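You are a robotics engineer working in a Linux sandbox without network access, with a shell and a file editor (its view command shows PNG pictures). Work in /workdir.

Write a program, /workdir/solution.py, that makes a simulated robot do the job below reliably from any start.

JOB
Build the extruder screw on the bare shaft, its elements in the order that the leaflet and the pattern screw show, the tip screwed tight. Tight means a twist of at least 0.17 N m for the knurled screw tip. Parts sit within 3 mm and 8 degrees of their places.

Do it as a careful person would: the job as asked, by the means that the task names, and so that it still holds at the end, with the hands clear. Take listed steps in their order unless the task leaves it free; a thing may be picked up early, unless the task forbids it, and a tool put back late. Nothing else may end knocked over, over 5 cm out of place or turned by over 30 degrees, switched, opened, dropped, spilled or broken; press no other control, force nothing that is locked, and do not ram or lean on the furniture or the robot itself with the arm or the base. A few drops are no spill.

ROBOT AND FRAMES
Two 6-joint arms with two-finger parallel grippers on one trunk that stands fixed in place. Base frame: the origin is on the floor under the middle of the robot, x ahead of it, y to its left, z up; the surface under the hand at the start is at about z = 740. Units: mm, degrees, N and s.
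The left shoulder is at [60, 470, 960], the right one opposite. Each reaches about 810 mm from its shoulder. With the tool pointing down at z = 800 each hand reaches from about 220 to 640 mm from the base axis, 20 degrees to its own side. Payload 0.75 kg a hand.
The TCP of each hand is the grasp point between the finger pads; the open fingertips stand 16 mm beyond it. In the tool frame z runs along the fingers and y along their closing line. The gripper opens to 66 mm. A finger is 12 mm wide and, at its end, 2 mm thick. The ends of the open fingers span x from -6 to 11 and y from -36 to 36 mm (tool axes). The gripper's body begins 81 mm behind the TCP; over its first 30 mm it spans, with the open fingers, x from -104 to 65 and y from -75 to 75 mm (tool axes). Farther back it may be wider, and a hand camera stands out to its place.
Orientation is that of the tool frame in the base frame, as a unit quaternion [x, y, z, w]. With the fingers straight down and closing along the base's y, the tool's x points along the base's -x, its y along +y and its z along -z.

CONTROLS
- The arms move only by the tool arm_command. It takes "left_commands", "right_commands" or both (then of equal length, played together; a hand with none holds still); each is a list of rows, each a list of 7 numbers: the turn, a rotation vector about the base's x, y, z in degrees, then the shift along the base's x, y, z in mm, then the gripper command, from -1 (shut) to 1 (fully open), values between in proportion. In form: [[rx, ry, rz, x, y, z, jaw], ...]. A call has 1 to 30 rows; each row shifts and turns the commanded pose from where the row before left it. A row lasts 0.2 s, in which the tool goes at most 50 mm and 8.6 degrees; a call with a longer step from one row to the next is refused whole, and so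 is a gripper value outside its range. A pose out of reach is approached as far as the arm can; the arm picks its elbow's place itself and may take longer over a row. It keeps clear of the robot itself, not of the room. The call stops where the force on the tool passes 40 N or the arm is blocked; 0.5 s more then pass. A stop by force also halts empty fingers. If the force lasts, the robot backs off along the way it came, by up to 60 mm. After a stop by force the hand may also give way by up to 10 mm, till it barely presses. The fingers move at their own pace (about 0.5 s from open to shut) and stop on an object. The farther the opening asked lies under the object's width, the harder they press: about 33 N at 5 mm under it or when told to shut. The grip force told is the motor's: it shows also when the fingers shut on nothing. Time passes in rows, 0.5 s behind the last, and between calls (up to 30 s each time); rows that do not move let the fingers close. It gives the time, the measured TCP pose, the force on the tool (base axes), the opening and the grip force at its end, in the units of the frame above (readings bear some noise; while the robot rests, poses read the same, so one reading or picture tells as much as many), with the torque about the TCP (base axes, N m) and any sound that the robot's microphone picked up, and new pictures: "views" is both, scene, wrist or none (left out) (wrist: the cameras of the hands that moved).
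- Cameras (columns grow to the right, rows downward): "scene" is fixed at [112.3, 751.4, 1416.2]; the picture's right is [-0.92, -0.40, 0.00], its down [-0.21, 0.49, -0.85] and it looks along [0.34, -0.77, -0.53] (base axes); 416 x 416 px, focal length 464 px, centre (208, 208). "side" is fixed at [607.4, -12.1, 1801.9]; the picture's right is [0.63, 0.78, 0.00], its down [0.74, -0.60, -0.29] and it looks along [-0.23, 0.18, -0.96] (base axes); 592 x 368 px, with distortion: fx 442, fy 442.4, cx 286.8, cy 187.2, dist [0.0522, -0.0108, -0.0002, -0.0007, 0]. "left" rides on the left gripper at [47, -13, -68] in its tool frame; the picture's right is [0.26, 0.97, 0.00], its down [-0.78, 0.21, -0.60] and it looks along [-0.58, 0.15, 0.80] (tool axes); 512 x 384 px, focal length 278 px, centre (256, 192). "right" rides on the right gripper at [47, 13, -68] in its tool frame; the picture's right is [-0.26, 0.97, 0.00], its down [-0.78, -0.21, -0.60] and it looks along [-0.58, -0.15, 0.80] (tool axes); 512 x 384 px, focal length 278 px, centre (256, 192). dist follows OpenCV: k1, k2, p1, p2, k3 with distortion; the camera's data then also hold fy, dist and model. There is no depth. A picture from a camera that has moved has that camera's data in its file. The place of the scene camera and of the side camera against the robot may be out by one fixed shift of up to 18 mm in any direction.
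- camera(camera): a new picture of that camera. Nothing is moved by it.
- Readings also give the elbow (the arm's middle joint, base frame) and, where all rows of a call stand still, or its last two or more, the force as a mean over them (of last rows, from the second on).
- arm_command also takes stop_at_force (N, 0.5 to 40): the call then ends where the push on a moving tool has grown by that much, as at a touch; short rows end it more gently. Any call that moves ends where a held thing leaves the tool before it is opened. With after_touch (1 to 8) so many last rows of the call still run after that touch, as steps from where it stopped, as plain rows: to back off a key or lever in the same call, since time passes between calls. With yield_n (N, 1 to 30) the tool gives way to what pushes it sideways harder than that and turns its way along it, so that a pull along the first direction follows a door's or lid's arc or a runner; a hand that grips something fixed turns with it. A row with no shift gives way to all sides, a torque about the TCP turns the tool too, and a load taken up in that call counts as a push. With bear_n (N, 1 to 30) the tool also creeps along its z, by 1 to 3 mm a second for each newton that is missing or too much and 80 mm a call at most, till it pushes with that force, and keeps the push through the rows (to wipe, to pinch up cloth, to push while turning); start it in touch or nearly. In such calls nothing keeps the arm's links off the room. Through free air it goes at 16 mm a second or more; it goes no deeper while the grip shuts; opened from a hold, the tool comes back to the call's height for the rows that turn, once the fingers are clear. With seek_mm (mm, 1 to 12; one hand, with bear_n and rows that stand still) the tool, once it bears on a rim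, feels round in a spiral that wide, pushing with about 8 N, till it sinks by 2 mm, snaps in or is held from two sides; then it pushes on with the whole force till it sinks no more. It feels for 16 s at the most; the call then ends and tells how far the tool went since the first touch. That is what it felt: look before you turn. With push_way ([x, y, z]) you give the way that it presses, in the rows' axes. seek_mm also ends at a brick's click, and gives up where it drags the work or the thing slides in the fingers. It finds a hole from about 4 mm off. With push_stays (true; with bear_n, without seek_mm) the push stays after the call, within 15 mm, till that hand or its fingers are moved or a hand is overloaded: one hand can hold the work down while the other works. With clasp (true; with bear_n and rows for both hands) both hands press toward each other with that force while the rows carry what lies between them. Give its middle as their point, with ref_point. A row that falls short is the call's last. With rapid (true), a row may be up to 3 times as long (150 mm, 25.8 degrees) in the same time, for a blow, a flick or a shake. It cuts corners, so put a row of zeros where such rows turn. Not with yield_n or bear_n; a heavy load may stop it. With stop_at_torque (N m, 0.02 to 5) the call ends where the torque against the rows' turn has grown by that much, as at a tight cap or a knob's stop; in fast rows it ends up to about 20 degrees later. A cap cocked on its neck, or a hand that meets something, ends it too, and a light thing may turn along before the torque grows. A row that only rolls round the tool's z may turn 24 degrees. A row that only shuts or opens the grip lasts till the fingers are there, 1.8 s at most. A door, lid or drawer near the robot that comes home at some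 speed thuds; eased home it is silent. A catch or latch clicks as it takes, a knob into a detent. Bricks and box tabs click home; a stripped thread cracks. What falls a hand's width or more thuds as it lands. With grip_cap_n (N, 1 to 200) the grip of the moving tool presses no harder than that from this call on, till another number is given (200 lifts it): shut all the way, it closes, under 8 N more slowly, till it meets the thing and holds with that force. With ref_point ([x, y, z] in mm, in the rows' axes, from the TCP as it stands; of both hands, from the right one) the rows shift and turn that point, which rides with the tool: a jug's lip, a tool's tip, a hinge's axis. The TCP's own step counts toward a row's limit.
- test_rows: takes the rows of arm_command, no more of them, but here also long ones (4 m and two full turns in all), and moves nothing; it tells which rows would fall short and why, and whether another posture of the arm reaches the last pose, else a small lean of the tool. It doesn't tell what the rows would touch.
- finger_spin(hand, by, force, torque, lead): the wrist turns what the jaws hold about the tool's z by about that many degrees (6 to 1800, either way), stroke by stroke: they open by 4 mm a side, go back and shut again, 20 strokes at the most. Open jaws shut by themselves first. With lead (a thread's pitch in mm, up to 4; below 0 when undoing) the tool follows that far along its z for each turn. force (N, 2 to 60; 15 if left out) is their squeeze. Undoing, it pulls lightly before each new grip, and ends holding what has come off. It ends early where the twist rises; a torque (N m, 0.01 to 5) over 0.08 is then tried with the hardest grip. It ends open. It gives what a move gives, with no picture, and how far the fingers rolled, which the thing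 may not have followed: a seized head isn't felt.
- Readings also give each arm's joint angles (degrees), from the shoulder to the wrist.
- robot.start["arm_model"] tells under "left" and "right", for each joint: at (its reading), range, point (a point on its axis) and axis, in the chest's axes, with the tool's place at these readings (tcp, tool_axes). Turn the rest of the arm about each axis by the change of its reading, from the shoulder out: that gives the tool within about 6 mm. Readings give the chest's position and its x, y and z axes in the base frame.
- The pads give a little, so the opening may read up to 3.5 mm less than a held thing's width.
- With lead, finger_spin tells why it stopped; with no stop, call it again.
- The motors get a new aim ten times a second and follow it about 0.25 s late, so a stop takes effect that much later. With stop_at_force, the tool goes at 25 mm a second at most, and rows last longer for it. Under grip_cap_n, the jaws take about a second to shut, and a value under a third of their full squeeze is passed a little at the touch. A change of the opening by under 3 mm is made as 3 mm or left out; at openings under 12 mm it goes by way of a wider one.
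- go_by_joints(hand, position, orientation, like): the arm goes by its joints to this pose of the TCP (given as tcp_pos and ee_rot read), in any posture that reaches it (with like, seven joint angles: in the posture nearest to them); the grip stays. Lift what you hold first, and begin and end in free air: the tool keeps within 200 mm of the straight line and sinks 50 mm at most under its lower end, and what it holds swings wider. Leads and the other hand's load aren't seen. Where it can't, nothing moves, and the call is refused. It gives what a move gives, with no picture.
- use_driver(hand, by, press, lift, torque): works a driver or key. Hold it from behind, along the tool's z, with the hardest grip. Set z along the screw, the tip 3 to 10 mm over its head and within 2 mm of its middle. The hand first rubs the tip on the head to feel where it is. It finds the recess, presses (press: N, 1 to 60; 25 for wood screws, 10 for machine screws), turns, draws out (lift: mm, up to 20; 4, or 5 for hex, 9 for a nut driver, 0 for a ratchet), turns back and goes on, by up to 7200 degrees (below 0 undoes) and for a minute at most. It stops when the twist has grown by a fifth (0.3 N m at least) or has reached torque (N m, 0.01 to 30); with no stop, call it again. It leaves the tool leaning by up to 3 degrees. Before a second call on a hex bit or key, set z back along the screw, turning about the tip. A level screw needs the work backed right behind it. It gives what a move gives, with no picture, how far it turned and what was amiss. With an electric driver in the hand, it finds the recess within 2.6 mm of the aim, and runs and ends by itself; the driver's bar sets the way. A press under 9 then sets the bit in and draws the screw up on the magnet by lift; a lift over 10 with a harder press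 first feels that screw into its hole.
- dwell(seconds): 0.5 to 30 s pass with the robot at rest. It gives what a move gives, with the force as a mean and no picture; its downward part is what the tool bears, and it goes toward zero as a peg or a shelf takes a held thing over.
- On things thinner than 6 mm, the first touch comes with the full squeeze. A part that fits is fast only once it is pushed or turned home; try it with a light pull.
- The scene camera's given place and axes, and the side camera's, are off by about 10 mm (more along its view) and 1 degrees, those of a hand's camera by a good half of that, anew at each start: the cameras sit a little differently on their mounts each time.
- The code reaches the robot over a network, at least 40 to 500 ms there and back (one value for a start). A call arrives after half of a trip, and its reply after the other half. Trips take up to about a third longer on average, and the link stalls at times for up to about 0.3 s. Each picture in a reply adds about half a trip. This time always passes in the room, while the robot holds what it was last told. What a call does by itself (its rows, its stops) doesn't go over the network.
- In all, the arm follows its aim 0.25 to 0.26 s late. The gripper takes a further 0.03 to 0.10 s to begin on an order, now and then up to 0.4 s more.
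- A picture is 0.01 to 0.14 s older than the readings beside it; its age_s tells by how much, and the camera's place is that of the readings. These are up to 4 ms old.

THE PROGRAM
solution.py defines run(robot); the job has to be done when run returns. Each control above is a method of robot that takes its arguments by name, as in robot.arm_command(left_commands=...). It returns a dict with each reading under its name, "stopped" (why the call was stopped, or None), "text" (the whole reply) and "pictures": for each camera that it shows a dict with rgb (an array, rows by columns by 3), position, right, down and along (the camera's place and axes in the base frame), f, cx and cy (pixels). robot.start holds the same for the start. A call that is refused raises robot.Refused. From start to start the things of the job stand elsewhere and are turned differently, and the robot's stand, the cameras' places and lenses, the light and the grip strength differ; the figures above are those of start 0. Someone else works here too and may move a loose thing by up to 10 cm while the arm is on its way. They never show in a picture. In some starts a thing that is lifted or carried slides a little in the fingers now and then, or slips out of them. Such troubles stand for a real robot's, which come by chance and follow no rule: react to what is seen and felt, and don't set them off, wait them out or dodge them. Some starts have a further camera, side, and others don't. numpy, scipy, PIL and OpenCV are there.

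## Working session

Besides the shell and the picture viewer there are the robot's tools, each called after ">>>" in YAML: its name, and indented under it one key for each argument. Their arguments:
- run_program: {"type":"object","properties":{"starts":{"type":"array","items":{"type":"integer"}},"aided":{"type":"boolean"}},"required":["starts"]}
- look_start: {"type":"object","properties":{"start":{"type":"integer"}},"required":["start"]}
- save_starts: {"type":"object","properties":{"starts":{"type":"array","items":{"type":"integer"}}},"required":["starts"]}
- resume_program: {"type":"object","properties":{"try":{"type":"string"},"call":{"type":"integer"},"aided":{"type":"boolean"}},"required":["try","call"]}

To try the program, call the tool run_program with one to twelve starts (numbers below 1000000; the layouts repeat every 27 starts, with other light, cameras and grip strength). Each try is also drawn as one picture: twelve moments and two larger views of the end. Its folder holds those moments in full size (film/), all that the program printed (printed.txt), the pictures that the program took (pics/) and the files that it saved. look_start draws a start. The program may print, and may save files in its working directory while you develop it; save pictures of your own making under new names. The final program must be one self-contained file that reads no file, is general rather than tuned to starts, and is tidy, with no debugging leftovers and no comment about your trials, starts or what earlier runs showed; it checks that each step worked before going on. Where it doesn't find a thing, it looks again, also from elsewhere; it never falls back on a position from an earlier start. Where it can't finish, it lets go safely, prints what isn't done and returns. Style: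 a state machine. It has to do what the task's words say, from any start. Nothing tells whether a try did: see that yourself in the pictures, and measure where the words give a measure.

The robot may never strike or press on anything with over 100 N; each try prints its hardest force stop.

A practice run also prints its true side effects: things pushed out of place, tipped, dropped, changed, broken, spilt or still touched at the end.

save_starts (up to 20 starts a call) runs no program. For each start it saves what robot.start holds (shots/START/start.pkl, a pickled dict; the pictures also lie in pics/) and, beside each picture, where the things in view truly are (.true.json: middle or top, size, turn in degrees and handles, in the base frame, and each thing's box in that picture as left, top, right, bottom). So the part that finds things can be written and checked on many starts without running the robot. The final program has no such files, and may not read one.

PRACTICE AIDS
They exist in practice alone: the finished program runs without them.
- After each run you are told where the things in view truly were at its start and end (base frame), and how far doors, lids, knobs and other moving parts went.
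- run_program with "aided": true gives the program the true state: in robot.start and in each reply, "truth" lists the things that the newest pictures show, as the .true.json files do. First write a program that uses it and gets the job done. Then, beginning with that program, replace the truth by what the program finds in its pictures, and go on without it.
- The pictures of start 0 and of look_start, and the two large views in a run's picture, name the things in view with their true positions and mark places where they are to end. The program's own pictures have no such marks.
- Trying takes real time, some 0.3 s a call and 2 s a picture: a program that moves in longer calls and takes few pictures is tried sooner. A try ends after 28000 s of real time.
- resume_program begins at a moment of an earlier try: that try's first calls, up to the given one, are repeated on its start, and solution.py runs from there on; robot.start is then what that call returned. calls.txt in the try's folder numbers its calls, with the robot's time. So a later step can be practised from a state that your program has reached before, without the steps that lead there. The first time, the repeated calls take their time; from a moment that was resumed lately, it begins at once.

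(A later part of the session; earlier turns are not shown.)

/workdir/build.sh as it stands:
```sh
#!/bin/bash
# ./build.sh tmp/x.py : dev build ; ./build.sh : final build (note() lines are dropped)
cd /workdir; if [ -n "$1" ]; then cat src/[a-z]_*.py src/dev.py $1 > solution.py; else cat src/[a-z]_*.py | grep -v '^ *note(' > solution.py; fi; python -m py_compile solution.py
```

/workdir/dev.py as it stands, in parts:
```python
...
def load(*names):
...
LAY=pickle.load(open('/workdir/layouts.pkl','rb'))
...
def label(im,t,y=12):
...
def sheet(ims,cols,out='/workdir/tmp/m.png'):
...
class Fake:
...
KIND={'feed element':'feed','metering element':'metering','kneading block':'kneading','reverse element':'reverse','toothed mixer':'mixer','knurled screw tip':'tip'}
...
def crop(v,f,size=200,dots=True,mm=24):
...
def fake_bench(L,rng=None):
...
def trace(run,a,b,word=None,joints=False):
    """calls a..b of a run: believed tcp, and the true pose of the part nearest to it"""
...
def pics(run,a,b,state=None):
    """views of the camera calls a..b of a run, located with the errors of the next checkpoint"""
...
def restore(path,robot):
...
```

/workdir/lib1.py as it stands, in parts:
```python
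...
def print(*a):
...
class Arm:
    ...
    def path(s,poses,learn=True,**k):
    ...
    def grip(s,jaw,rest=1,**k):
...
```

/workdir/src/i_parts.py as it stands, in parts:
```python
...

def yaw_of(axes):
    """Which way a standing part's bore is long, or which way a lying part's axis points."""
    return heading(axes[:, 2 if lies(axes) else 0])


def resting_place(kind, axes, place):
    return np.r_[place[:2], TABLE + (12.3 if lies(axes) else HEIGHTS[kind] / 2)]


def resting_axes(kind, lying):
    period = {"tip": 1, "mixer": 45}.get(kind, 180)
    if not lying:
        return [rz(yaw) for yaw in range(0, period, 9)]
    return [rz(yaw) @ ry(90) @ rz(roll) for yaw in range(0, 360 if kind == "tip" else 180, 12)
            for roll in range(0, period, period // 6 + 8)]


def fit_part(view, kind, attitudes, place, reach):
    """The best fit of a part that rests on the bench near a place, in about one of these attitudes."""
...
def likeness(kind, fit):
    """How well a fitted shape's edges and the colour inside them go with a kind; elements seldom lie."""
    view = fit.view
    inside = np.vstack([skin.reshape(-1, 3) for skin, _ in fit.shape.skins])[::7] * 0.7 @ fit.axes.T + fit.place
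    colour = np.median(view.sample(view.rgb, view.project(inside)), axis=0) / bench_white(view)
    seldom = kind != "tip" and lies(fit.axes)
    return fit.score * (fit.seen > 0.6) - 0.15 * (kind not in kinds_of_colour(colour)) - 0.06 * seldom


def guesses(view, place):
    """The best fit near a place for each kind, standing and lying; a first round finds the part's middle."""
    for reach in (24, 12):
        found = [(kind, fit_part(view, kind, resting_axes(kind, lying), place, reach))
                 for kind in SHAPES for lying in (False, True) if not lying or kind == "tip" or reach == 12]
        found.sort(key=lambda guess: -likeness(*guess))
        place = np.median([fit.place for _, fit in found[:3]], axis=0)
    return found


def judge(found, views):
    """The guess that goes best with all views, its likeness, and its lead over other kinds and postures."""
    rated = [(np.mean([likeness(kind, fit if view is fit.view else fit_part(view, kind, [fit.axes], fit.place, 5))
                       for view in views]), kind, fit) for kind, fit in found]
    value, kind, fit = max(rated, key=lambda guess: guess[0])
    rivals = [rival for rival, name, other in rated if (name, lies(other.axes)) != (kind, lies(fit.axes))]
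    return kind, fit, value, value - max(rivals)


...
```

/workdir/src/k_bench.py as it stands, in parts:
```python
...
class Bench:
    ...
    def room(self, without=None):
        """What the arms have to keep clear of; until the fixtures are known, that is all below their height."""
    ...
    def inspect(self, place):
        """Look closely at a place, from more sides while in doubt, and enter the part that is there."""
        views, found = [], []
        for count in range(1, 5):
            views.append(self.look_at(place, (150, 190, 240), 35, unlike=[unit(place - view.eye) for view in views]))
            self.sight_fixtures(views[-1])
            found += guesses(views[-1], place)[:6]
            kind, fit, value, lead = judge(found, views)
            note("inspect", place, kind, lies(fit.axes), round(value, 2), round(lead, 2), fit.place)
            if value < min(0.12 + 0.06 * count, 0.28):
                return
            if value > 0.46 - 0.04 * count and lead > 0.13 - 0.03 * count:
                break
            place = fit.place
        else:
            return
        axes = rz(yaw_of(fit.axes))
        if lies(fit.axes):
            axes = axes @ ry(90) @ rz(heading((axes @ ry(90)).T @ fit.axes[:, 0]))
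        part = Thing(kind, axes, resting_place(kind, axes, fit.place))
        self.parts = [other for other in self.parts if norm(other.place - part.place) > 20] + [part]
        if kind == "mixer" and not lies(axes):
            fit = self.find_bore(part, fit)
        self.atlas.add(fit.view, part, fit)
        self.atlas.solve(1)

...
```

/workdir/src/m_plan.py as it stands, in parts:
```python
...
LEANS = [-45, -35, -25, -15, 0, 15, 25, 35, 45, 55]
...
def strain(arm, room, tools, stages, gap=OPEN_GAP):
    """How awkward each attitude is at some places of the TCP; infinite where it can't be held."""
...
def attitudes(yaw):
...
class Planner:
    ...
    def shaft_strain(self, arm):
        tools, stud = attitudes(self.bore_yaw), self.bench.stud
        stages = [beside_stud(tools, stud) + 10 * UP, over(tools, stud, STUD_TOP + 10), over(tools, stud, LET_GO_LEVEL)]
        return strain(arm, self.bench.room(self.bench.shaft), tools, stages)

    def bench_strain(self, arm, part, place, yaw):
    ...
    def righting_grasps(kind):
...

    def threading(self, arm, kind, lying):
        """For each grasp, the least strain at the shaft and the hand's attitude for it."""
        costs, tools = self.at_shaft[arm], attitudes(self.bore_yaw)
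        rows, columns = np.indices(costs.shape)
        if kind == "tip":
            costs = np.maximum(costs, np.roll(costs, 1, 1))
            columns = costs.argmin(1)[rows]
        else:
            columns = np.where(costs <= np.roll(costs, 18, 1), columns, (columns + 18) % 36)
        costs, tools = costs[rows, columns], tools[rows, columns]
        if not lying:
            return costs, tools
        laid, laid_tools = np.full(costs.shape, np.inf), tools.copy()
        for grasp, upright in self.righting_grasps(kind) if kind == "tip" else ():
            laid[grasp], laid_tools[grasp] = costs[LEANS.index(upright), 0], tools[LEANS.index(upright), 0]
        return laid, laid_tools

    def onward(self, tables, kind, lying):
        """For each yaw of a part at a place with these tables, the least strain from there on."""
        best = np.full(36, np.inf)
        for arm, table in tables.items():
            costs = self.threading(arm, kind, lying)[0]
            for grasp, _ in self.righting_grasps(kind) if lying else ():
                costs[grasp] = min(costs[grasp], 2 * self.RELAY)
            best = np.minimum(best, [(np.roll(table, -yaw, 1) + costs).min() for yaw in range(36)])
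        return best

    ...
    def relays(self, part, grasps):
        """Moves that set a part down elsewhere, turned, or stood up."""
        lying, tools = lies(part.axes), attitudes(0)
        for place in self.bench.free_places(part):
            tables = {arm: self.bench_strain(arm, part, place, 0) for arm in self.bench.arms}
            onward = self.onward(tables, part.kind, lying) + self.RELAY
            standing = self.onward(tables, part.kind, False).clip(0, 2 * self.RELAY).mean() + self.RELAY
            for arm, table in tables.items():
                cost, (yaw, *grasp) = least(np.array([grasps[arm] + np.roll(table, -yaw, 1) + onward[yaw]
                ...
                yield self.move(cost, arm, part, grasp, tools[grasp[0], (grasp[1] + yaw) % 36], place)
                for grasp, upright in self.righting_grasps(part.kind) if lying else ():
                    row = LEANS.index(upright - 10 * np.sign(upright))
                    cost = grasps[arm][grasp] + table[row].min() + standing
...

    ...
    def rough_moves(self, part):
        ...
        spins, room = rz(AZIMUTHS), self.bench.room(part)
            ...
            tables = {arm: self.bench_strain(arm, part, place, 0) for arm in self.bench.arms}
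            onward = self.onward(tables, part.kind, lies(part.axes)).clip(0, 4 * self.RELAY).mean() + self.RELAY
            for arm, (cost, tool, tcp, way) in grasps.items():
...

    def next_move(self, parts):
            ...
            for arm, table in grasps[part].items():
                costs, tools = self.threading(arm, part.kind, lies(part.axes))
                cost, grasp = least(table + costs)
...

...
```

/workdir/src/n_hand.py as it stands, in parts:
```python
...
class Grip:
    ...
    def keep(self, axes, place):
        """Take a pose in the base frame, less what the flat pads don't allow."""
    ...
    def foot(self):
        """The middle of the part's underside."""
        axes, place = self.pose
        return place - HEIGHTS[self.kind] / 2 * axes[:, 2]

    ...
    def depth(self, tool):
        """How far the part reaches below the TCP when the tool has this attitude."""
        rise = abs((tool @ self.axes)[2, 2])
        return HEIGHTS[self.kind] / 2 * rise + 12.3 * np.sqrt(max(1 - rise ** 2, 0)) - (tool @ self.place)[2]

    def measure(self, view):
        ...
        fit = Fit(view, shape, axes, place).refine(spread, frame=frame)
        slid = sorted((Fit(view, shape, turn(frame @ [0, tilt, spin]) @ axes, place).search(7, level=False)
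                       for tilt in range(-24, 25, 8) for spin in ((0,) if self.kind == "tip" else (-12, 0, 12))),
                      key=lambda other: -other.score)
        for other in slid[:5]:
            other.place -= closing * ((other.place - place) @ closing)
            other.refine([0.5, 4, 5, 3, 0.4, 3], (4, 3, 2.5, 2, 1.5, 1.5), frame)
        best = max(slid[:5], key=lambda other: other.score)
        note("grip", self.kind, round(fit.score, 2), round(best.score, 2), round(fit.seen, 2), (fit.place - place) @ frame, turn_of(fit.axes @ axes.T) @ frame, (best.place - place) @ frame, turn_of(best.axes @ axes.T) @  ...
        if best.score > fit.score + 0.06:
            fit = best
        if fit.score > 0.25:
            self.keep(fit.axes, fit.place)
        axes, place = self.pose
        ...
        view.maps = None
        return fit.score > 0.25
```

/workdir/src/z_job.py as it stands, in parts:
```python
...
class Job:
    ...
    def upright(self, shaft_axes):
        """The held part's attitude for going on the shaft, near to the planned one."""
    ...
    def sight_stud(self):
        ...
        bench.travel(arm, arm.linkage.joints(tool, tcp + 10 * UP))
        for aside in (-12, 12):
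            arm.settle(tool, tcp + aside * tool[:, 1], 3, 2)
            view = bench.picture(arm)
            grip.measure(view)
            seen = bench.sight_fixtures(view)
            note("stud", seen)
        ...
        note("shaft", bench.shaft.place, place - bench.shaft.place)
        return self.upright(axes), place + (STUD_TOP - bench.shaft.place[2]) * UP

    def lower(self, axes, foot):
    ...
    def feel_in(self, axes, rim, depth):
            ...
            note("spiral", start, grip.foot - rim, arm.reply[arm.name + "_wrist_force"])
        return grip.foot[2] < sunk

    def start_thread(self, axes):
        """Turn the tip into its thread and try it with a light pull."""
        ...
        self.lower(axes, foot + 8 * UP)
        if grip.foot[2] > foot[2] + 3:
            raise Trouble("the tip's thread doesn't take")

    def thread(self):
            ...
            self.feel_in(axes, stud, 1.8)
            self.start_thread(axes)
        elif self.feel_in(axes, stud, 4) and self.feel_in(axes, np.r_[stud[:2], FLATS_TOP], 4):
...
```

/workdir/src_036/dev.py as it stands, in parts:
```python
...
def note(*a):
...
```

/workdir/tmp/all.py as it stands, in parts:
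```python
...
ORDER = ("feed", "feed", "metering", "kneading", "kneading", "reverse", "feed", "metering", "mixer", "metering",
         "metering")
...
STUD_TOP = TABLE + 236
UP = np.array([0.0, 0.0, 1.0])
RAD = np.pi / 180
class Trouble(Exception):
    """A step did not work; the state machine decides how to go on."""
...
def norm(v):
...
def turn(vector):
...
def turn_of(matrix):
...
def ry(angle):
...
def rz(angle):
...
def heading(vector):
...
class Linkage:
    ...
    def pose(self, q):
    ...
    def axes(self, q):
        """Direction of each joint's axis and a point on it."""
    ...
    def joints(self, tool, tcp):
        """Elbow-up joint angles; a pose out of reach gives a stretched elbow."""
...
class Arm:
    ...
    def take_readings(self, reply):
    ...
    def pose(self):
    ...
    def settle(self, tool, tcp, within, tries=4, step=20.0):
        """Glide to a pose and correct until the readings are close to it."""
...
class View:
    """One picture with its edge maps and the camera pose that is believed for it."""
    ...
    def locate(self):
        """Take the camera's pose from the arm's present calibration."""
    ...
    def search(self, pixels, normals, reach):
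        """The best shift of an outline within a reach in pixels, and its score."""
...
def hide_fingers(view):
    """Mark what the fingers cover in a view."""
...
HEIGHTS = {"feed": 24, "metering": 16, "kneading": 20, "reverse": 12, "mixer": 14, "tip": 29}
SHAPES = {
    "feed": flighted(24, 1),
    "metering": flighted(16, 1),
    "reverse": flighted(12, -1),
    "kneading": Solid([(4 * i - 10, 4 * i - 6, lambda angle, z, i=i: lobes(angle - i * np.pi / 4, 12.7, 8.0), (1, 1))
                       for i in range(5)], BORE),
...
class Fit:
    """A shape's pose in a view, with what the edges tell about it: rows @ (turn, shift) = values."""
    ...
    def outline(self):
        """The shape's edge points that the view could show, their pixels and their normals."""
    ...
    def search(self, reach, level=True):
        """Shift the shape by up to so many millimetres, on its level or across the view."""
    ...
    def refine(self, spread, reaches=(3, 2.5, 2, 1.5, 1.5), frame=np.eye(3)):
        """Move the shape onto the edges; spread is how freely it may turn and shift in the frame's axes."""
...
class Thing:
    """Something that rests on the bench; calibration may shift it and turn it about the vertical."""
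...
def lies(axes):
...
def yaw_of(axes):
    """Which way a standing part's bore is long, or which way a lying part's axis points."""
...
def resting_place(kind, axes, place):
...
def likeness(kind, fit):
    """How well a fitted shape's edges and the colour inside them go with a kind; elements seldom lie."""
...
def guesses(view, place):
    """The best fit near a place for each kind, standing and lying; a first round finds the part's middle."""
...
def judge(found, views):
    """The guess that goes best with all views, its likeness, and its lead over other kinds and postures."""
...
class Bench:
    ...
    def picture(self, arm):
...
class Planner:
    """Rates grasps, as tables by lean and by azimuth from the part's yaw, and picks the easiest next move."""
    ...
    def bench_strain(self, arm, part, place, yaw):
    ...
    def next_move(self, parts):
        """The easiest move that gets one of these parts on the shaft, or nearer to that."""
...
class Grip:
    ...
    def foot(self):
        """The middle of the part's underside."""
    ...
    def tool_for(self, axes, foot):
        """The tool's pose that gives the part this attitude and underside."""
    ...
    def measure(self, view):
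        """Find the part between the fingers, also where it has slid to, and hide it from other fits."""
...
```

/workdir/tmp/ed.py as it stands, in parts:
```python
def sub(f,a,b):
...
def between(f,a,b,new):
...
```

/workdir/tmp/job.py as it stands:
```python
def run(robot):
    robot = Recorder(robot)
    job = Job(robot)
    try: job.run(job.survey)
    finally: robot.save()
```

```bash
cd /workdir && cat > tmp/k.py <<'E'
from dev import *
trace('037_start2',569,578)
trace('037_start2',600,621,joints=True)
job,V=pics('037_start2',578,590)
ims=[]
for v in V:
    t=[t for t in v.truth if 'tip' in t['name']][0]; print(t)
    G=guesses(v,np.array([340,90,750.]))
    print([(k,lies(f.axes),round(f.score,2),round(likeness(k,f),2),round(yaw_of(f.axes))) for k,f in G[:6]])
    ims.append(crop(v,G[0][1],250,False)); ims.append(crop(v,G[0][1],250))
    f=[f for k,f in G if k=='tip' and lies(f.axes)][0]; ims.append(label(crop(v,f,250),'%.2f'%f.score))
sheet(ims,3)
E
./py tmp/k.py | cut -c1-250
```

```text
570 30 l [352.84  81.61 840.57] az 42.9 lean 21.4 roll 1.7 22.6 [-0.6  0.8  1.8] ('knur', [363.0, 84.0, 834.0], 61.0, 93) 
571 7 l [326.95  75.41 811.11] az 49.9 lean 24.9 roll 0.1 22.6 [0.5 0.4 1.9] ('knur', [336.0, 79.0, 805.0], 153.0, 89) 
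572 1 l [326.85  75.51 810.93] az 49.9 lean 25.1 roll 0.1 22.6 [ 0.3 -0.1  2.3] ('knur', [336.0, 79.0, 805.0], 153.0, 89) 
573 camera
574 6 l [334.1   82.57 764.8 ] az 50.0 lean 24.9 roll 0.0 22.6 [ 0.2 -2.9  2. ] ('knur', [344.0, 86.0, 759.0], 151.0, 89) 
575 1 l [334.09  82.67 764.62] az 49.9 lean 25.0 roll 0.1 22.6 [-1.3  2.4  2.9] ('knur', [344.0, 86.0, 759.0], 151.0, 89) 
576 4 l [335.45  84.13 758.82] az 50.0 lean 24.9 roll -0.1 22.6 [ 1.1 -2.2  3.4] ('knur', [345.0, 87.0, 753.0], 150.0, 89) 
577 1 l [335.56  83.84 758.41] az 49.9 lean 24.9 roll -0.2 43.7 [-0.6 -2.   3.8] ('knur', [347.0, 91.0, 751.0], 72.0, 112) 
578 7 l [327.29  76.37 809.74] az 50.0 lean 24.7 roll 0.4 43.7 [ 0.6 -0.9 -5.7] ('knur', [347.0, 91.0, 751.0], 72.0, 112) 
601 4 l [341.32  93.59 759.76] az -120.1 lean 24.9 roll 0.0 43.7 [-44.24  39.03  96.81 -34.57  41.69  98.09] ('knur', [347.0, 91.0, 751.0], 72.0, 112) 
602 1 l [341.63  92.32 762.21] az -120.0 lean 24.9 roll 0.4 43.7 [-44.34  38.69  96.87 -34.59  41.54  97.97] ('knur', [347.0, 91.0, 751.0], 72.0, 112) 
603 1 l [341.84  92.02 763.12] az -120.5 lean 25.0 roll 0.6 22.6 [-44.32  38.63  96.79 -34.6   41.69  98.46] ('knur', [347.0, 90.0, 753.0], 70.0, 112) 
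604 8 l [347.35 101.6  815.58] az -119.9 lean 24.8 roll 0.2 22.6 [-42.99  31.71  97.01 -30.71  47.88  93.6 ] ('knur', [352.0, 99.0, 805.0], 70.0, 112) 
605 24 l [ 495.17   43.93 1016.92] az -39.7 lean 24.7 roll 0.2 22.6 [-46.21  37.06  46.37   4.24  69.64 -10.9 ] ('knur', [500.0, 42.0, 1006.0], 150.0, 112) 
606 3 l [ 485.12   32.73 1003.53] az -39.7 lean 24.4 roll 0.2 22.6 [-47.8   37.38  48.28   4.87  67.84 -12.64] ('knur', [491.0, 31.0, 993.0], 150.0, 111) 
607 1 l [ 487.59   33.86 1013.85] az -39.5 lean 25.8 roll -0.0 22.6 [-47.55  36.41  48.42   4.85  67.18 -12.64] ('knur', [493.0, 31.0, 1003.0], 149.0, 113) 
608 1 l [ 487.7    33.46 1015.12] az -39.4 lean 25.9 roll -0.0 22.6 [-47.6   36.47  48.12   4.96  67.34 -12.8 ] ('knur', [493.0, 31.0, 1004.0], 149.0, 113) 
609 camera
610 4 l [ 504.82   53.59 1009.05] az -39.5 lean 24.9 roll 0.2 22.6 [-44.73  36.7   48.56   3.66  67.61  -9.6 ] ('knur', [510.0, 52.0, 998.0], 150.0, 112) 
611 1 l [ 504.82   53.59 1008.75] az -39.5 lean 24.9 roll 0.2 22.6 [-44.73  36.69  48.63   3.66  67.55  -9.6 ] ('knur', [510.0, 52.0, 998.0], 150.0, 112) 
612 camera
613 9 l [472.64  64.56 992.26] az -39.7 lean 5.6 roll 0.0 22.6 [-45.65  53.93  16.17   2.04 101.99  -9.96] ('knur', [472.0, 68.0, 980.0], 142.0, 109) 
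614 6 l [480.94  57.58 992.91] az -39.6 lean 8.7 roll -0.2 22.6 [-45.57  53.73  16.7    2.09  98.57  -9.98] ('knur', [479.0, 62.0, 982.0], -38.0, 80) 
615 6 l [473.34  64.06 993.3 ] az -39.9 lean 5.9 roll 0.0 22.6 [-45.64  53.78  16.29   2.08 101.66  -9.7 ] ('knur', [472.0, 69.0, 982.0], -40.0, 77) 
616 6 l [482.18  55.97 999.14] az -39.9 lean 9.9 roll -0.3 22.6 [-45.6   52.91  17.22   2.09  97.58  -9.73] ('knur', [480.0, 60.0, 988.0], -39.0, 75) 
617 5 l [475.67  60.67 987.91] az -39.5 lean 6.6 roll -0.2 22.6 [-45.68  53.13  18.72   1.96  99.16 -10.16] ('knur', [474.0, 65.0, 978.0], -36.0, 88) 
618 8 l [476.76  60.79 985.77] az -51.6 lean 6.4 roll -0.1 22.6 [-45.14  55.29  14.84   0.6  101.22   2.08] ('knur', [475.0, 66.0, 975.0], 128.0, 103) 
619 3 l [475.53  63.28 986.43] az -51.5 lean 5.7 roll 0.2 22.6 [-45.18  55.08  15.08   0.99 101.83   2.  ] ('knur', [474.0, 69.0, 976.0], 129.0, 104) 
620 1 l [474.82  64.07 986.47] az -51.8 lean 5.4 roll 0.2 43.7 [-45.18  54.74  15.73   0.98 101.77   2.36] ('mete', [490.0, 50.0, 957.0], 89.0, 0) 
621 5 l [ 463.01   75.35 1010.21] az -51.8 lean 3.9 roll -0.1 43.7 [-45.16  51.08  18.04   0.87 104.67   2.33] ('mete', [490.0, 50.0, 957.0], 89.0, 0) 
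{'name': 'knurled screw tip', 'centre': [347.0, 91.0, 751.0], 'size': [24.0, 24.0, 29.0], 'yaw': 72.0, 'tilt': 112, 'foot_top_z': [733.0, 769.0]}
[('tip', np.False_, np.float64(0.31), np.float64(0.31), 0), ('tip', np.True_, np.float64(0.28), np.float64(0.28), -96), ('feed', np.False_, np.float64(0.23), np.float64(0.23), 89), ('metering', np.False_, np.float64(0.21), np.float64(0.21), 128), ('f
{'name': 'knurled screw tip', 'centre': [347.0, 91.0, 751.0], 'size': [24.0, 24.0, 29.0], 'yaw': 72.0, 'tilt': 112, 'foot_top_z': [733.0, 769.0]}
[('tip', np.True_, np.float64(0.31), np.float64(0.31), -170), ('feed', np.True_, np.float64(0.36), np.float64(0.3), 75), ('tip', np.False_, np.float64(0.28), np.float64(0.28), 0), ('metering', np.True_, np.float64(0.33), np.float64(0.27), 74), ('mete
{'name': 'knurled screw tip', 'centre': [347.0, 91.0, 751.0], 'size': [24.0, 24.0, 29.0], 'yaw': 72.0, 'tilt': 112, 'foot_top_z': [733.0, 769.0]}
[('tip', np.True_, np.float64(0.37), np.float64(0.37), 63), ('tip', np.False_, np.float64(0.3), np.float64(0.3), 0), ('metering', np.False_, np.float64(0.26), np.float64(0.26), 63), ('feed', np.True_, np.float64(0.31), np.float64(0.25), 26), ('feed',
{'name': 'knurled screw tip', 'centre': [347.0, 91.0, 751.0], 'size': [24.0, 24.0, 29.0], 'yaw': 72.0, 'tilt': 112, 'foot_top_z': [733.0, 769.0]}
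[('tip', np.True_, np.float64(0.34), np.float64(0.34), 38), ('mixer', np.True_, np.float64(0.39), np.float64(0.33), 141), ('feed', np.True_, np.float64(0.39), np.float64(0.33), 135), ('tip', np.False_, np.float64(0.31), np.float64(0.31), 0), ('meteri
```

View /workdir/tmp/m.png

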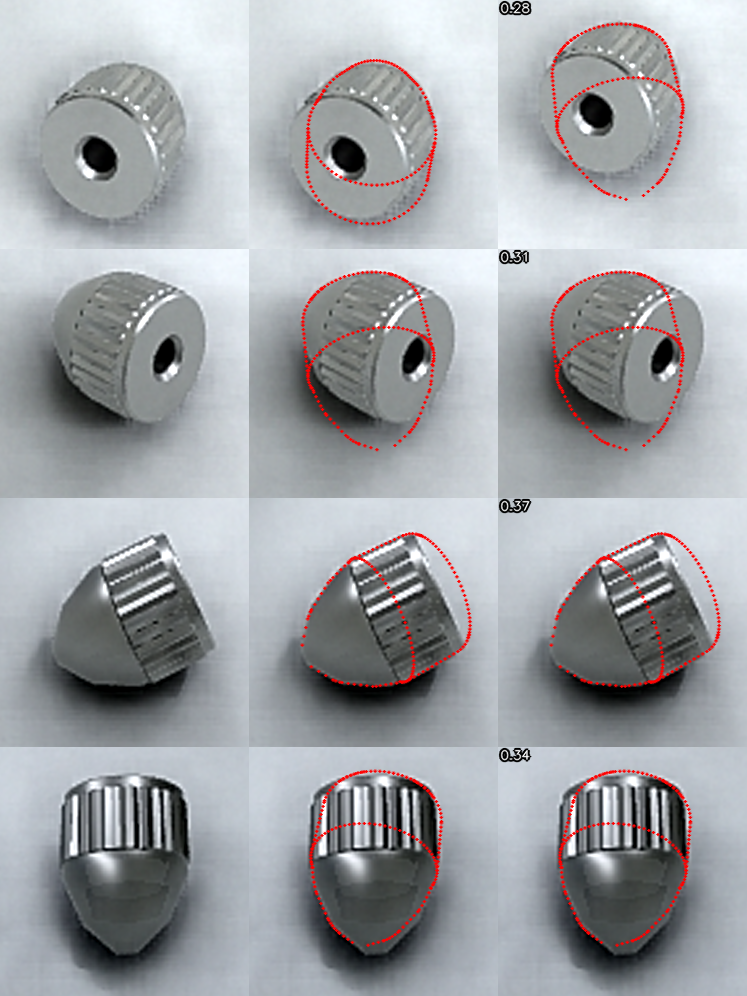

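```bash
cd /workdir
cat > tmp/k.py <<'E'
from dev import *
import os
print(sorted({(t['tilt']) for L in range(27) for t in LAY[L] if 'tip' in t['name']}))
D=[]
for run in sorted(glob.glob('runs/03[467]_*')):
    run=run[5:]
    st,log=pickle.load(open(f'runs/{run}/log.pkl','rb'))
    S=[(l.split()[1],int(l.split()[2])) for l in open(f'runs/{run}/out.txt') if l.startswith('STATE')]
    for (name,n),(_,m) in zip(S,S[1:]):
        if name not in('thread','set_down') or not os.path.exists(f'runs/{run}/states/{n}.z'): continue
        job,s=restore(f'runs/{run}/states/{n}.z',Fake(st)); g=job.grip
        if g is None: continue
        for i in range(n,m):
            nm,k,r=log[i]
            if 'left_tcp_pos' in r: g.arm.take_readings(r)
            if nm=='camera':
                T=[t for t in r.get('truth') or [] if t['name'] in KIND and KIND[t['name']]==g.kind]
                if T:
                    t=min(T,key=lambda t:norm(t['centre']-g.arm.tcp))
                    g.arm.robot=None; g.arm.reply=None
                    D.append((run,name,i+1,g,r['pictures'][k['camera']],t))
                break
pickle.dump(D,open('tmp/gripset.pkl','wb')); print(len(D))
E
./py tmp/k.py; ls -la tmp/gripset.pkl
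```

```text
[90]
166
-rw-r--r-- 1 agent agent 98338298 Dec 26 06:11 tmp/gripset.pkl
```

```bash
cd /workdir && cat > tmp/k.py <<'E'
from dev import *
D=pickle.load(open('tmp/gripset.pkl','rb')); R=[]
for run,name,n,g,pic,t in D:
    v=View(pic,g.arm).locate(); hide_fingers(v)
    (axes, place), closing, shape = g.pose, g.arm.pose[0][:, 1], SHAPES[g.kind]
    frame = np.array([np.cross(closing, axes[:, 2]), closing, axes[:, 2]]).T
    fit = Fit(v, shape, axes, place).refine([0.5, 1.5, 4, 1.0, 0.4, 1.0], frame=frame)
    slid = sorted((Fit(v, shape, turn(frame @ [0, tilt, spin]) @ axes, place).search(7, level=False)
                   for tilt in range(-24, 25, 8) for spin in ((0,) if g.kind == "tip" else (-12, 0, 12))), key=lambda o: -o.score)
    for o in slid[:7]:
        o.place -= closing * ((o.place - place) @ closing)
        o.refine([0.5, 4, 5, 3, 0.4, 3], (4, 3, 2.5, 2, 1.5, 1.5), frame)
    C=[dict(score=f.score,n=len(f.outline()[0]),shift=(f.place-place)@frame,turn=turn_of(f.axes@axes.T)@frame,tilt=np.arccos(f.axes[2,2])/RAD,place=f.place,yaw=heading(f.axes[:,0])) for f in [fit]+slid[:7]]
    R.append((run,name,n,g.kind,np.arccos(np.clip(axes[2,2],-1,1))/RAD,t,C))
pickle.dump(R,open('tmp/gripres.pkl','wb'))
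for run,name,n,kind,t0,t,C in R:
    b=max(C[1:],key=lambda c:c['score']); f=C[0]; tt=t['tilt']
    if kind!='tip' and tt>90 and t0<90 and abs(180-tt-t0)<abs(tt-t0): tt=180-tt
    if abs(tt-t0)>3 or abs(b['turn'][1])>5 and b['score']>f['score']: print(run[2:],name[:3],n,kind[:4],'prior %.0f true %.0f | fit %.2f n%d tilt %.0f | best %.2f n%d tilt %.0f'%(t0,tt,f['score'],f['n'],f['tilt'],b['score'],b['n'],b['tilt']),b['shift'],b['turn'])
print(np.percentile([max(c['score'] for c in r[-1]) for r in R],[0,1,3,10,50]))
E
./py tmp/k.py | cut -c1-200
```

```text
4_start1 thr 381 feed prior 1 true 1 | fit 0.51 n192 tilt 1 | best 0.69 n199 tilt 6 [ 1.55 -0.1  -1.01] [-0.77  5.93 -3.78]
4_start1 thr 595 tip prior 1 true 2 | fit 0.51 n90 tilt 2 | best 0.58 n75 tilt 19 [0.89 0.22 0.42] [ 0.98 19.56 -4.06]
4_start10 thr 350 reve prior 0 true 4 | fit 0.21 n177 tilt 2 | best 0.72 n172 tilt 5 [0.23 0.11 3.78] [-0.02 -4.6  -0.17]
4_start7 thr 206 feed prior 0 true 7 | fit 0.38 n187 tilt 2 | best 0.60 n194 tilt 7 [-0.82 -0.13  1.12] [-0.46  6.71  1.45]
4_start7 thr 273 mete prior 0 true 9 | fit 0.50 n168 tilt 3 | best 0.73 n169 tilt 8 [-1.46 -0.16  0.84] [-0.03  8.31  1.17]
4_start7 set 302 mete prior 7 true 12 | fit 0.44 n172 tilt 9 | best 0.68 n171 tilt 12 [-2.64 -0.16 -0.41] [-0.49  4.18 -1.04]
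4_start7 thr 627 mixe prior 0 true 0 | fit 0.56 n209 tilt 1 | best 0.59 n210 tilt 6 [-0.81  0.15 -0.38] [-0.1   6.13 -0.39]
4_start7 thr 658 mixe prior 0 true 9 | fit 0.52 n207 tilt 0 | best 0.58 n201 tilt 10 [1.73 0.23 1.62] [ -0.36 -10.14  -2.73]
4_start7 set 687 mixe prior 10 true 18 | fit 0.27 n215 tilt 9 | best 0.60 n193 tilt 18 [3.03 0.31 3.27] [ 0.12 -8.02 -0.73]
6_start15 thr 205 mete prior 0 true 4 | fit 0.52 n189 tilt 3 | best 0.57 n191 tilt 5 [ 0.04  0.12 -0.2 ] [-0.45  4.86  6.5 ]
6_start15 set 303 knea prior 169 true 10 | fit 0.58 n290 tilt 170 | best 0.57 n290 tilt 170 [ 0.11 -0.06 -0.  ] [-0.07 -0.3  -0.58]
6_start15 thr 493 mixe prior 0 true 11 | fit 0.62 n205 tilt 1 | best 0.62 n206 tilt 1 [-0.67 -0.   -0.51] [ 0.26  1.26 -1.15]
6_start2 thr 403 feed prior 1 true 1 | fit 0.56 n190 tilt 1 | best 0.59 n197 tilt 9 [ 2.46  0.1  -1.63] [  0.08   8.46 -11.45]
6_start23 thr 580 tip prior 0 true 1 | fit 0.60 n86 tilt 0 | best 0.64 n80 tilt 13 [0.62 0.13 0.25] [ 0.65 13.28 -3.55]
6_start4 thr 540 mete prior 0 true 4 | fit 0.62 n173 tilt 3 | best 0.64 n172 tilt 3 [-0.47  0.01 -1.02] [-0.01  3.6  -2.26]
7_start15 thr 434 mixe prior 0 true 1 | fit 0.38 n199 tilt 0 | best 0.60 n220 tilt 12 [1.86 0.23 1.18] [  0.32 -11.99  -7.44]
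7_start2 thr 169 feed prior 1 true 1 | fit 0.53 n197 tilt 1 | best 0.61 n201 tilt 8 [ 2.26 -0.04 -1.39] [ 0.11  7.33 -9.81]
7_start2 thr 609 tip prior 1 true 113 | fit 0.17 n101 tilt 1 | best 0.35 n89 tilt 20 [0.14 0.31 2.83] [ -0.12 -18.75  -0.68]
7_start2 thr 700 tip prior 0 true 1 | fit 0.50 n94 tilt 1 | best 0.65 n72 tilt 20 [-0.   -0.03 -1.11] [ 0.98 20.27 -4.09]
7_start2 thr 717 tip prior 0 true 50 | fit 0.37 n68 tilt 0 | best 0.60 n94 tilt 18 [ 8.03  0.57 -3.05] [  1.61 -18.22   6.62]
7_start2 set 732 tip prior 87 true 119 | fit 0.24 n82 tilt 87 | best 0.61 n70 tilt 82 [-6.64  0.14 -1.74] [-0.04  5.58  0.24]
7_start4 thr 449 mete prior 0 true 4 | fit 0.55 n172 tilt 3 | best 0.66 n173 tilt 4 [-0.69  0.2  -2.01] [ 0.12  4.13 -9.19]
7_start8 set 356 reve prior 11 true 10 | fit 0.57 n188 tilt 10 | best 0.65 n194 tilt 16 [ 2.85 -0.12 -1.16] [  0.49   5.93 -11.2 ]
7_start8 thr 633 tip prior 0 true 1 | fit 0.58 n91 tilt 1 | best 0.69 n75 tilt 22 [ 1.02 -0.15 -1.06] [ 1.03 22.45 -4.34]
7_start8 thr 651 tip prior 1 true 59 | fit 0.16 n72 tilt 1 | best 0.53 n76 tilt 17 [ 5.83 -0.49 -1.75] [ -0.6  -15.95  -3.42]
7_start8 set 667 tip prior 85 true 128 | fit 0.48 n79 tilt 85 | best 0.49 n79 tilt 85 [ 0.15 -0.39 -0.93] [-0.06 -0.44 -0.05]
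7_start8 thr 694 tip prior 0 true 1 | fit 0.52 n89 tilt 1 | best 0.69 n74 tilt 22 [ 0.12 -0.38 -1.01] [ 1.   22.15 -4.23]
[0.35 0.45 0.48 0.53 0.63]
```

```bash
cd /workdir/tmp && cat > e.py <<'E'
from ed import *
sub('i_parts.py','''def yaw_of(axes):''','''def pitch_of(axes):
    """The angle from upright in which a part rests: it stands, lies level or, being the tip, lies on its cone."""
    return (112 if axes[2, 2] < -0.19 else 90) if lies(axes) else 0


def yaw_of(axes):''')
sub('i_parts.py','''TABLE + (12.3 if lies(axes) else HEIGHTS[kind] / 2)]''','''TABLE + {0: HEIGHTS[kind] / 2, 90: 12.3, 112: 11.0}[pitch_of(axes)]]''')
sub('i_parts.py','''def resting_axes(kind, lying):''','''def resting_axes(kind, pitch):''')
sub('i_parts.py','''    if not lying:
        return [rz(yaw) for''','''    if not pitch:
        return [rz(yaw) for''')
sub('i_parts.py','''rz(yaw) @ ry(90) @ rz(roll)''','''rz(yaw) @ ry(pitch) @ rz(roll)''')
sub('i_parts.py','''        found = [(kind, fit_part(view, kind, resting_axes(kind, lying), place, reach))
                 for kind in SHAPES for lying in (False, True) if not lying or kind == "tip" or reach == 12]''','''        found = [(kind, fit_part(view, kind, resting_axes(kind, pitch), place, reach))
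                 for kind in SHAPES for pitch in ((0, 90, 112) if kind == "tip" else (0, 90) if reach == 12 else (0,))]''')
sub('i_parts.py','''if (name, lies(other.axes)) != (kind, lies(fit.axes))]''','''if (name, pitch_of(other.axes)) != (kind, pitch_of(fit.axes))]''')
sub('i_parts.py','''    seldom = kind != "tip" and lies(fit.axes)
''','''    seldom = pitch_of(fit.axes) != (90 if kind == "tip" else 0)
''')
sub('i_parts.py','''go with a kind; elements seldom lie."""''','''go with a kind in its usual posture."""''')
sub('k_bench.py','''        axes = rz(yaw_of(fit.axes))
        if lies(fit.axes):
            axes = axes @ ry(90) @ rz(heading((axes @ ry(90)).T @ fit.axes[:, 0]))
''','''        axes = rz(yaw_of(fit.axes)) @ ry(pitch_of(fit.axes))
        axes = axes @ rz(heading(axes.T @ fit.axes[:, 0]))
''')
sub('k_bench.py','''note("inspect", place, kind, lies(fit.axes),''','''note("inspect", place, kind, pitch_of(fit.axes),''')
sub('m_plan.py','''    def threading(self, arm, kind, lying):''','''    def threading(self, arm, kind, pitch):''')
sub('m_plan.py','''        if not lying:
            return costs, tools''','''        if not pitch:
            return costs, tools''')
sub('m_plan.py','''self.righting_grasps(kind) if kind == "tip" else ():''','''self.righting_grasps(kind) if (kind, pitch) == ("tip", 90) else ():''')
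sub('m_plan.py','''    def onward(self, tables, kind, lying):''','''    def onward(self, tables, kind, pitch):''')
sub('m_plan.py','''            costs = self.threading(arm, kind, lying)[0]
            for grasp, _ in self.righting_grasps(kind) if lying else ():''','''            costs = self.threading(arm, kind, pitch)[0]
            for grasp, _ in self.righting_grasps(kind) if pitch else ():''')
sub('m_plan.py','''        lying, tools = lies(part.axes), attitudes(0)''','''        pitch, tools = pitch_of(part.axes), attitudes(0)''')
sub('m_plan.py','''            onward = self.onward(tables, part.kind, lying) + self.RELAY
            standing = self.onward(tables, part.kind, False)''','''            onward = self.onward(tables, part.kind, pitch) + self.RELAY
            standing = self.onward(tables, part.kind, 0)''')
sub('m_plan.py','''self.righting_grasps(part.kind) if lying else ():
                    row = LEANS.index(upright - 10 * np.sign(upright))''','''self.righting_grasps(part.kind) if pitch else ():
                    row = LEANS.index(upright - 10 * np.sign(upright) * (pitch == 90))''')
sub('m_plan.py','''self.onward(tables, part.kind, lies(part.axes))''','''self.onward(tables, part.kind, pitch_of(part.axes))''')
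sub('m_plan.py','''self.threading(arm, part.kind, lies(part.axes))''','''self.threading(arm, part.kind, pitch_of(part.axes))''')
sub('m_plan.py','''        return strain(arm, self.bench.room(self.bench.shaft), tools, stages)
''','''        end_on = np.array(LEANS)[:, None] < -10  # Seen along its axis, a held part doesn't show how it is tilted.
        return strain(arm, self.bench.room(self.bench.shaft), tools, stages) + end_on
''')
sub('n_hand.py','''        rise = abs((tool @ self.axes)[2, 2])
        return HEIGHTS[self.kind] / 2 * rise + 12.3''','''        rise = (tool @ self.axes)[2, 2]
        rim = -1.1 if self.kind == "tip" and rise < 0 else HEIGHTS[self.kind] / 2
        return rim * abs(rise) + 12.3''')
between('n_hand.py','''        slid = sorted(''','''        axes, place = self.pose
        half''','''        slid = sorted((Fit(view, shape, turn(frame @ [0, tilt, spin]) @ axes, place).search(7, level=False)
                       for tilt in range(-12, 13, 6) for spin in ((0,) if self.kind == "tip" else (-12, 0, 12))),
                      key=lambda other: -other.score)[:5]
        for other in slid:
            other.place -= closing * ((other.place - place) @ closing)
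            other.refine([0.5, 3, 5, 3, 0.4, 3], (4, 3, 2.5, 2, 1.5, 1.5), frame)
        best = max(slid + [fit], key=lambda other: other.score + 0.05 * (other is fit)
                   - (0.015 if self.kind == "tip" else 0.01) * abs(turn_of(other.axes @ axes.T) @ closing))
        note("grip", self.kind, round(fit.score, 2), round(best.score, 2), round(fit.seen, 2), (best.place - place) @ frame, turn_of(best.axes @ axes.T) @ frame)
        if best.score > 0.3:
            self.keep(best.axes, best.place)
''')
sub('n_hand.py','''        return fit.score > 0.25''','''        return best.score''')
E
cat ed.py; python e.py; sed -n 48,80p ../src/n_hand.py
```

```text
def sub(f,a,b):
    f='/workdir/src/'+f; s=open(f).read(); assert s.count(a)==1,(f,a,s.count(a)); open(f,'w').write(s.replace(a,b))
def between(f,a,b,new):
    f='/workdir/src/'+f; s=open(f).read(); i=s.index(a); j=s.index(b,i) if b else len(s); open(f,'w').write(s[:i]+new+s[j:])
        return rim * abs(rise) + 12.3 * np.sqrt(max(1 - rise ** 2, 0)) - (tool @ self.place)[2]

    def measure(self, view):
        """Find the part between the fingers, also where it has slid to, and hide it from other fits."""
        self.make_sure()
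        (axes, place), closing, shape = self.pose, self.arm.pose[0][:, 1], SHAPES[self.kind]
        frame = np.array([np.cross(closing, axes[:, 2]), closing, axes[:, 2]]).T
        spread = [0.5, 1.5, 4, 1.0, 0.4, 1.0]
        fit = Fit(view, shape, axes, place).refine(spread, frame=frame)
        slid = sorted((Fit(view, shape, turn(frame @ [0, tilt, spin]) @ axes, place).search(7, level=False)
                       for tilt in range(-12, 13, 6) for spin in ((0,) if self.kind == "tip" else (-12, 0, 12))),
                      key=lambda other: -other.score)[:5]
        for other in slid:
            other.place -= closing * ((other.place - place) @ closing)
            other.refine([0.5, 3, 5, 3, 0.4, 3], (4, 3, 2.5, 2, 1.5, 1.5), frame)
        best = max(slid + [fit], key=lambda other: other.score + 0.05 * (other is fit)
                   - (0.015 if self.kind == "tip" else 0.01) * abs(turn_of(other.axes @ axes.T) @ closing))
        note("grip", self.kind, round(fit.score, 2), round(best.score, 2), round(fit.seen, 2), (best.place - place) @ frame, turn_of(best.axes @ axes.T) @ frame)
        if best.score > 0.3:
            self.keep(best.axes, best.place)
        axes, place = self.pose
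        half = HEIGHTS[self.kind] / 2 + 0.5
        hide_hull(view.open, view, post_points((0, 0), -half, half, 14) @ axes.T + place)
        view.maps = None
        return best.score
```

```bash
cd /workdir/tmp && cat > e.py <<'E'
from ed import *
sub('z_job.py','''        for aside in (-12, 12):
            arm.settle(tool, tcp + aside * tool[:, 1], 3, 2)
            view = bench.picture(arm)
            grip.measure(view)
''','''        clearness = []
        for aside in (-12, 12):
            arm.settle(tool, tcp + aside * tool[:, 1], 3, 2)
            view = bench.picture(arm)
            clearness.append(grip.measure(view))
''')
sub('z_job.py','''        return self.upright(axes), place + (STUD_TOP - bench.shaft.place[2]) * UP
''','''        axes, stud = self.upright(axes), place + (STUD_TOP - bench.shaft.place[2]) * UP
        slack = arm.linkage.slack(arm.linkage.joints(*grip.tool_for(axes, stud + 5 * UP)))
        if max(clearness) < 0.42 - 0.04 * self.failures or slack < -5:
            grip.failures += 1
            raise Trouble(f"the {grip.kind} sits badly in the fingers")
        return axes, stud
''')
sub('z_job.py','''        return grip.foot[2] < sunk

    def start_thread(self, axes):''','''        return grip.foot[2] < sunk and norm((grip.foot - rim)[:2]) < 7

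    def start_thread(self, axes, stud):''')
sub('z_job.py','''        if grip.foot[2] > foot[2] + 3:''','''        if grip.foot[2] > foot[2] + 3 or norm((grip.foot - stud)[:2]) > 4.5:''')
sub('z_job.py','''self.start_thread(axes)''','''self.start_thread(axes, stud)''')
E
python e.py; cd ..; for r in runs/03[4-7]_*; do grep -B3 "STATE check" $r/out.txt | grep -B3 "STATE check" | tail -4 | head -3 | sed "s|^|${r:5} |"; done | cut -c1-120 | grep " 9[67][0-9]\.\| 98[0-9]\."; cat > tmp/k.py <<'E'
from dev import *
B=fake_bench(2); P=Planner(B); part=[p for p in B.parts if p.kind=='tip'][0]
for arm in B.arms:
    print(P.bench_strain(arm,part,np.array([340,90,750.]),0).min(1))
for L in (2,8,15):
    B=fake_bench(L); part=[p for p in B.parts if p.kind=='tip'][0]; B.parts=[part]; B.stack=list(ORDER)
    part.axes=rz(yaw_of(part.axes))@ry(112); part.place[2]=751
    P=Planner(B); m=P.next_move([part]); print(m.cost,m.place,m.rough,m.tool[:,2],m.attitude[:,2],(m.attitude@m.grasp(part.axes,part.place)[0].T@part.axes)[:,2])
E
./py tmp/k.py
```

```text
034_start1 lower [389.82 202.25 969.15] [0.09 0.26 4.3 ] [-3.5, 2.5, 12.1]
034_start1 lower [389.91 202.51 970.46] [-0.    0.07  2.92] [-8.7, 2.3, 3.5]
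034_start1 lower [389.91 202.58 981.37] [-0.43  0.35 -7.75] [11.0, -9.6, -14.0]
034_start10 lower [ 416.39 -136.65  968.91] [-0.25  0.12  3.  ] [0.4, 1.7, 6.0]
034_start10 lower [ 416.13 -136.53  968.9 ] [-0.01  0.07  2.79] [-2.8, -7.4, 1.2]
034_start10 lower [ 416.13 -136.47  979.7 ] [-0.29 -0.2  -7.67] [7.2, 3.0, -13.4]
034_start7 lower [484.33  -2.38 968.84] [0.45 0.12 2.97] [-1.3, 3.0, 5.5]
034_start7 lower [484.78  -2.26 968.82] [-0.13 -0.05  3.18] [-7.8, 5.2, 1.8]
034_start7 lower [484.64  -2.31 979.99] [-0.92  0.46 -7.6 ] [-2.3, -1.6, -17.0]
036_start14 lower [435.87 -51.16 969.54] [0.2  0.5  3.25] [2.4, 1.4, 5.6]
036_start14 lower [436.07 -50.66 969.79] [-0.07 -0.4   2.93] [11.6, 7.2, -2.0]
036_start14 lower [436.   -51.07 980.72] [-0.55 -0.38 -7.47] [3.1, 8.8, -18.2]
036_start23 lower [439.87 151.36 969.41] [-0.29 -0.18  4.05] [-3.7, -0.8, 7.4]
036_start23 lower [439.58 151.18 970.46] [-0.    0.01  3.11] [4.4, -7.5, 1.0]
036_start23 lower [439.58 151.19 981.57] [-0.69  0.27 -7.69] [7.0, -3.2, -16.0]
037_start15 lower [441.5    5.06 969.23] [-0.07 -0.34  3.63] [6.7, 5.6, 10.5]
037_start15 lower [441.43   4.72 969.86] [-0.37 -0.06  2.92] [17.1, 17.5, -0.2]
037_start15 lower [441.06   4.65 980.79] [ 0.01 -2.51 -6.06] [-3.2, -1.5, -11.6]
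037_start2 lower [484.89  52.1  969.01] [-0.2  -0.2   2.53] [-1.4, -0.8, 6.7]
037_start2 lower [484.7   51.9  968.54] [0.22 0.19 3.44] [8.2, -14.0, -0.2]
037_start2 lower [484.92  52.09 979.97] [-0.6   0.14 -7.56] [4.3, -0.9, -17.3]
037_start4 lower [388.99 -49.23 968.9 ] [-1.25 -0.3   2.76] [-2.9, 6.0, 5.4]
037_start4 lower [387.75 -49.53 968.66] [-0.01  0.54  2.82] [2.7, -10.1, 0.4]
037_start4 lower [387.74 -48.99 979.49] [-0.45  0.29 -7.78] [3.8, -3.9, -11.4]
037_start8 lower [ 388.33 -100.54  969.22] [-8.27 16.26 -7.46] [-5.4, 9.7, 4.2]
037_start8 lower [381.01 -83.56 970.03] [ 0.98 -0.44 -5.83] [3.2, -7.8, 4.0]
[ inf  inf 2.14 1.44 1.02 1.38 2.18 2.94 6.44  inf]
[  inf  5.59  4.17  8.61   inf 11.43  4.5   3.9   5.84   inf]
19.669751917752016 [310.  80. 750.] False [ 0.42  0.   -0.91] [ 0.27  0.32 -0.91] [ 0.6   0.71 -0.37]
20.848998543436906 [290.  80. 750.] False [ 0.42 -0.   -0.91] [ 0.37  0.21 -0.91] [ 0.8   0.46 -0.37]
25.818716868625458 [310. -80. 750.] True [-0.13  0.34 -0.93] [-0.24  0.27 -0.93] [ 0.87  0.33 -0.37]
```

```bash
cd /workdir/tmp && python - <<'E'
from ed import *
sub('m_plan.py',''' * (pitch == 90))''',''')''')
E
cd ..; cat > tmp/k.py <<'E'
from dev import *
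import dev
def sim(B):
    out=[]
    for i in range(6):
        part=B.parts[0]; m=Planner(B).next_move([part]); tool,tcp=m.grasp(part.axes,part.place); axes=m.attitude@tool.T@part.axes
        tilt=np.arccos(axes[2,2])/RAD; out.append((round(m.cost),m.rough,round(tilt)))
        if m.place is None: break
        axes=np.eye(3) if tilt<40 else rz(heading(axes[:,2]))@ry(112)
        B.parts=[Thing('tip',axes,resting_place('tip',axes,m.place))]; B.busy=m.arm
    return out
for L in (2,4,7,8,10,15,19,24):
    B=fake_bench(L); part=[p for p in B.parts if p.kind=='tip'][0]; B.parts=[part]; B.stack=list(ORDER)
    part.axes=rz(yaw_of(part.axes))@ry(112); part.place[2]=751
    print(L,sim(B))
job,V=pics('037_start2',578,590); found=[]
for i,v in enumerate(V):
    G=guesses(v,np.array([340,90,750.])); found+=G[:6]
    k,f,val,lead=judge(found,V[:i+1]); print(k,pitch_of(f.axes),val,lead,yaw_of(f.axes),f.place)
E
./py tmp/k.py
```

```text
2 [(20, False, 112), (10, False, 32), (2, False, 0)]
4 [(27, True, 112), (10, False, 32), (1, False, 0)]
7 [(18, False, 112), (11, False, 32), (3, False, 0)]
8 [(21, False, 112), (10, False, 32), (2, False, 0)]
10 [(18, False, 112), (10, False, 32), (1, False, 0)]
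15 [(26, True, 112), (18, False, 112), (11, False, 32), (2, False, 0)]
19 [(12, False, 32), (3, False, 0)]
24 [(18, False, 112), (11, False, 32), (2, False, 0)]
tip 112 0.4534424738935909 0.19107635058124622 48.94771662980243 [341.48  92.2  751.81]
tip 112 0.48929413383291676 0.21121488132462474 47.32159644586959 [341.64  92.96 751.6 ]
tip 112 0.4979348587523595 0.21202490169798127 47.32159644586959 [341.64  92.96 751.6 ]
tip 112 0.4956004950466518 0.21690253941884297 47.32159644586959 [341.64  92.96 751.6 ]
```

```bash
cd /workdir && ./build.sh tmp/job.py && rm -rf src_037 && cp -r src src_037
```

```text
(no output)
```

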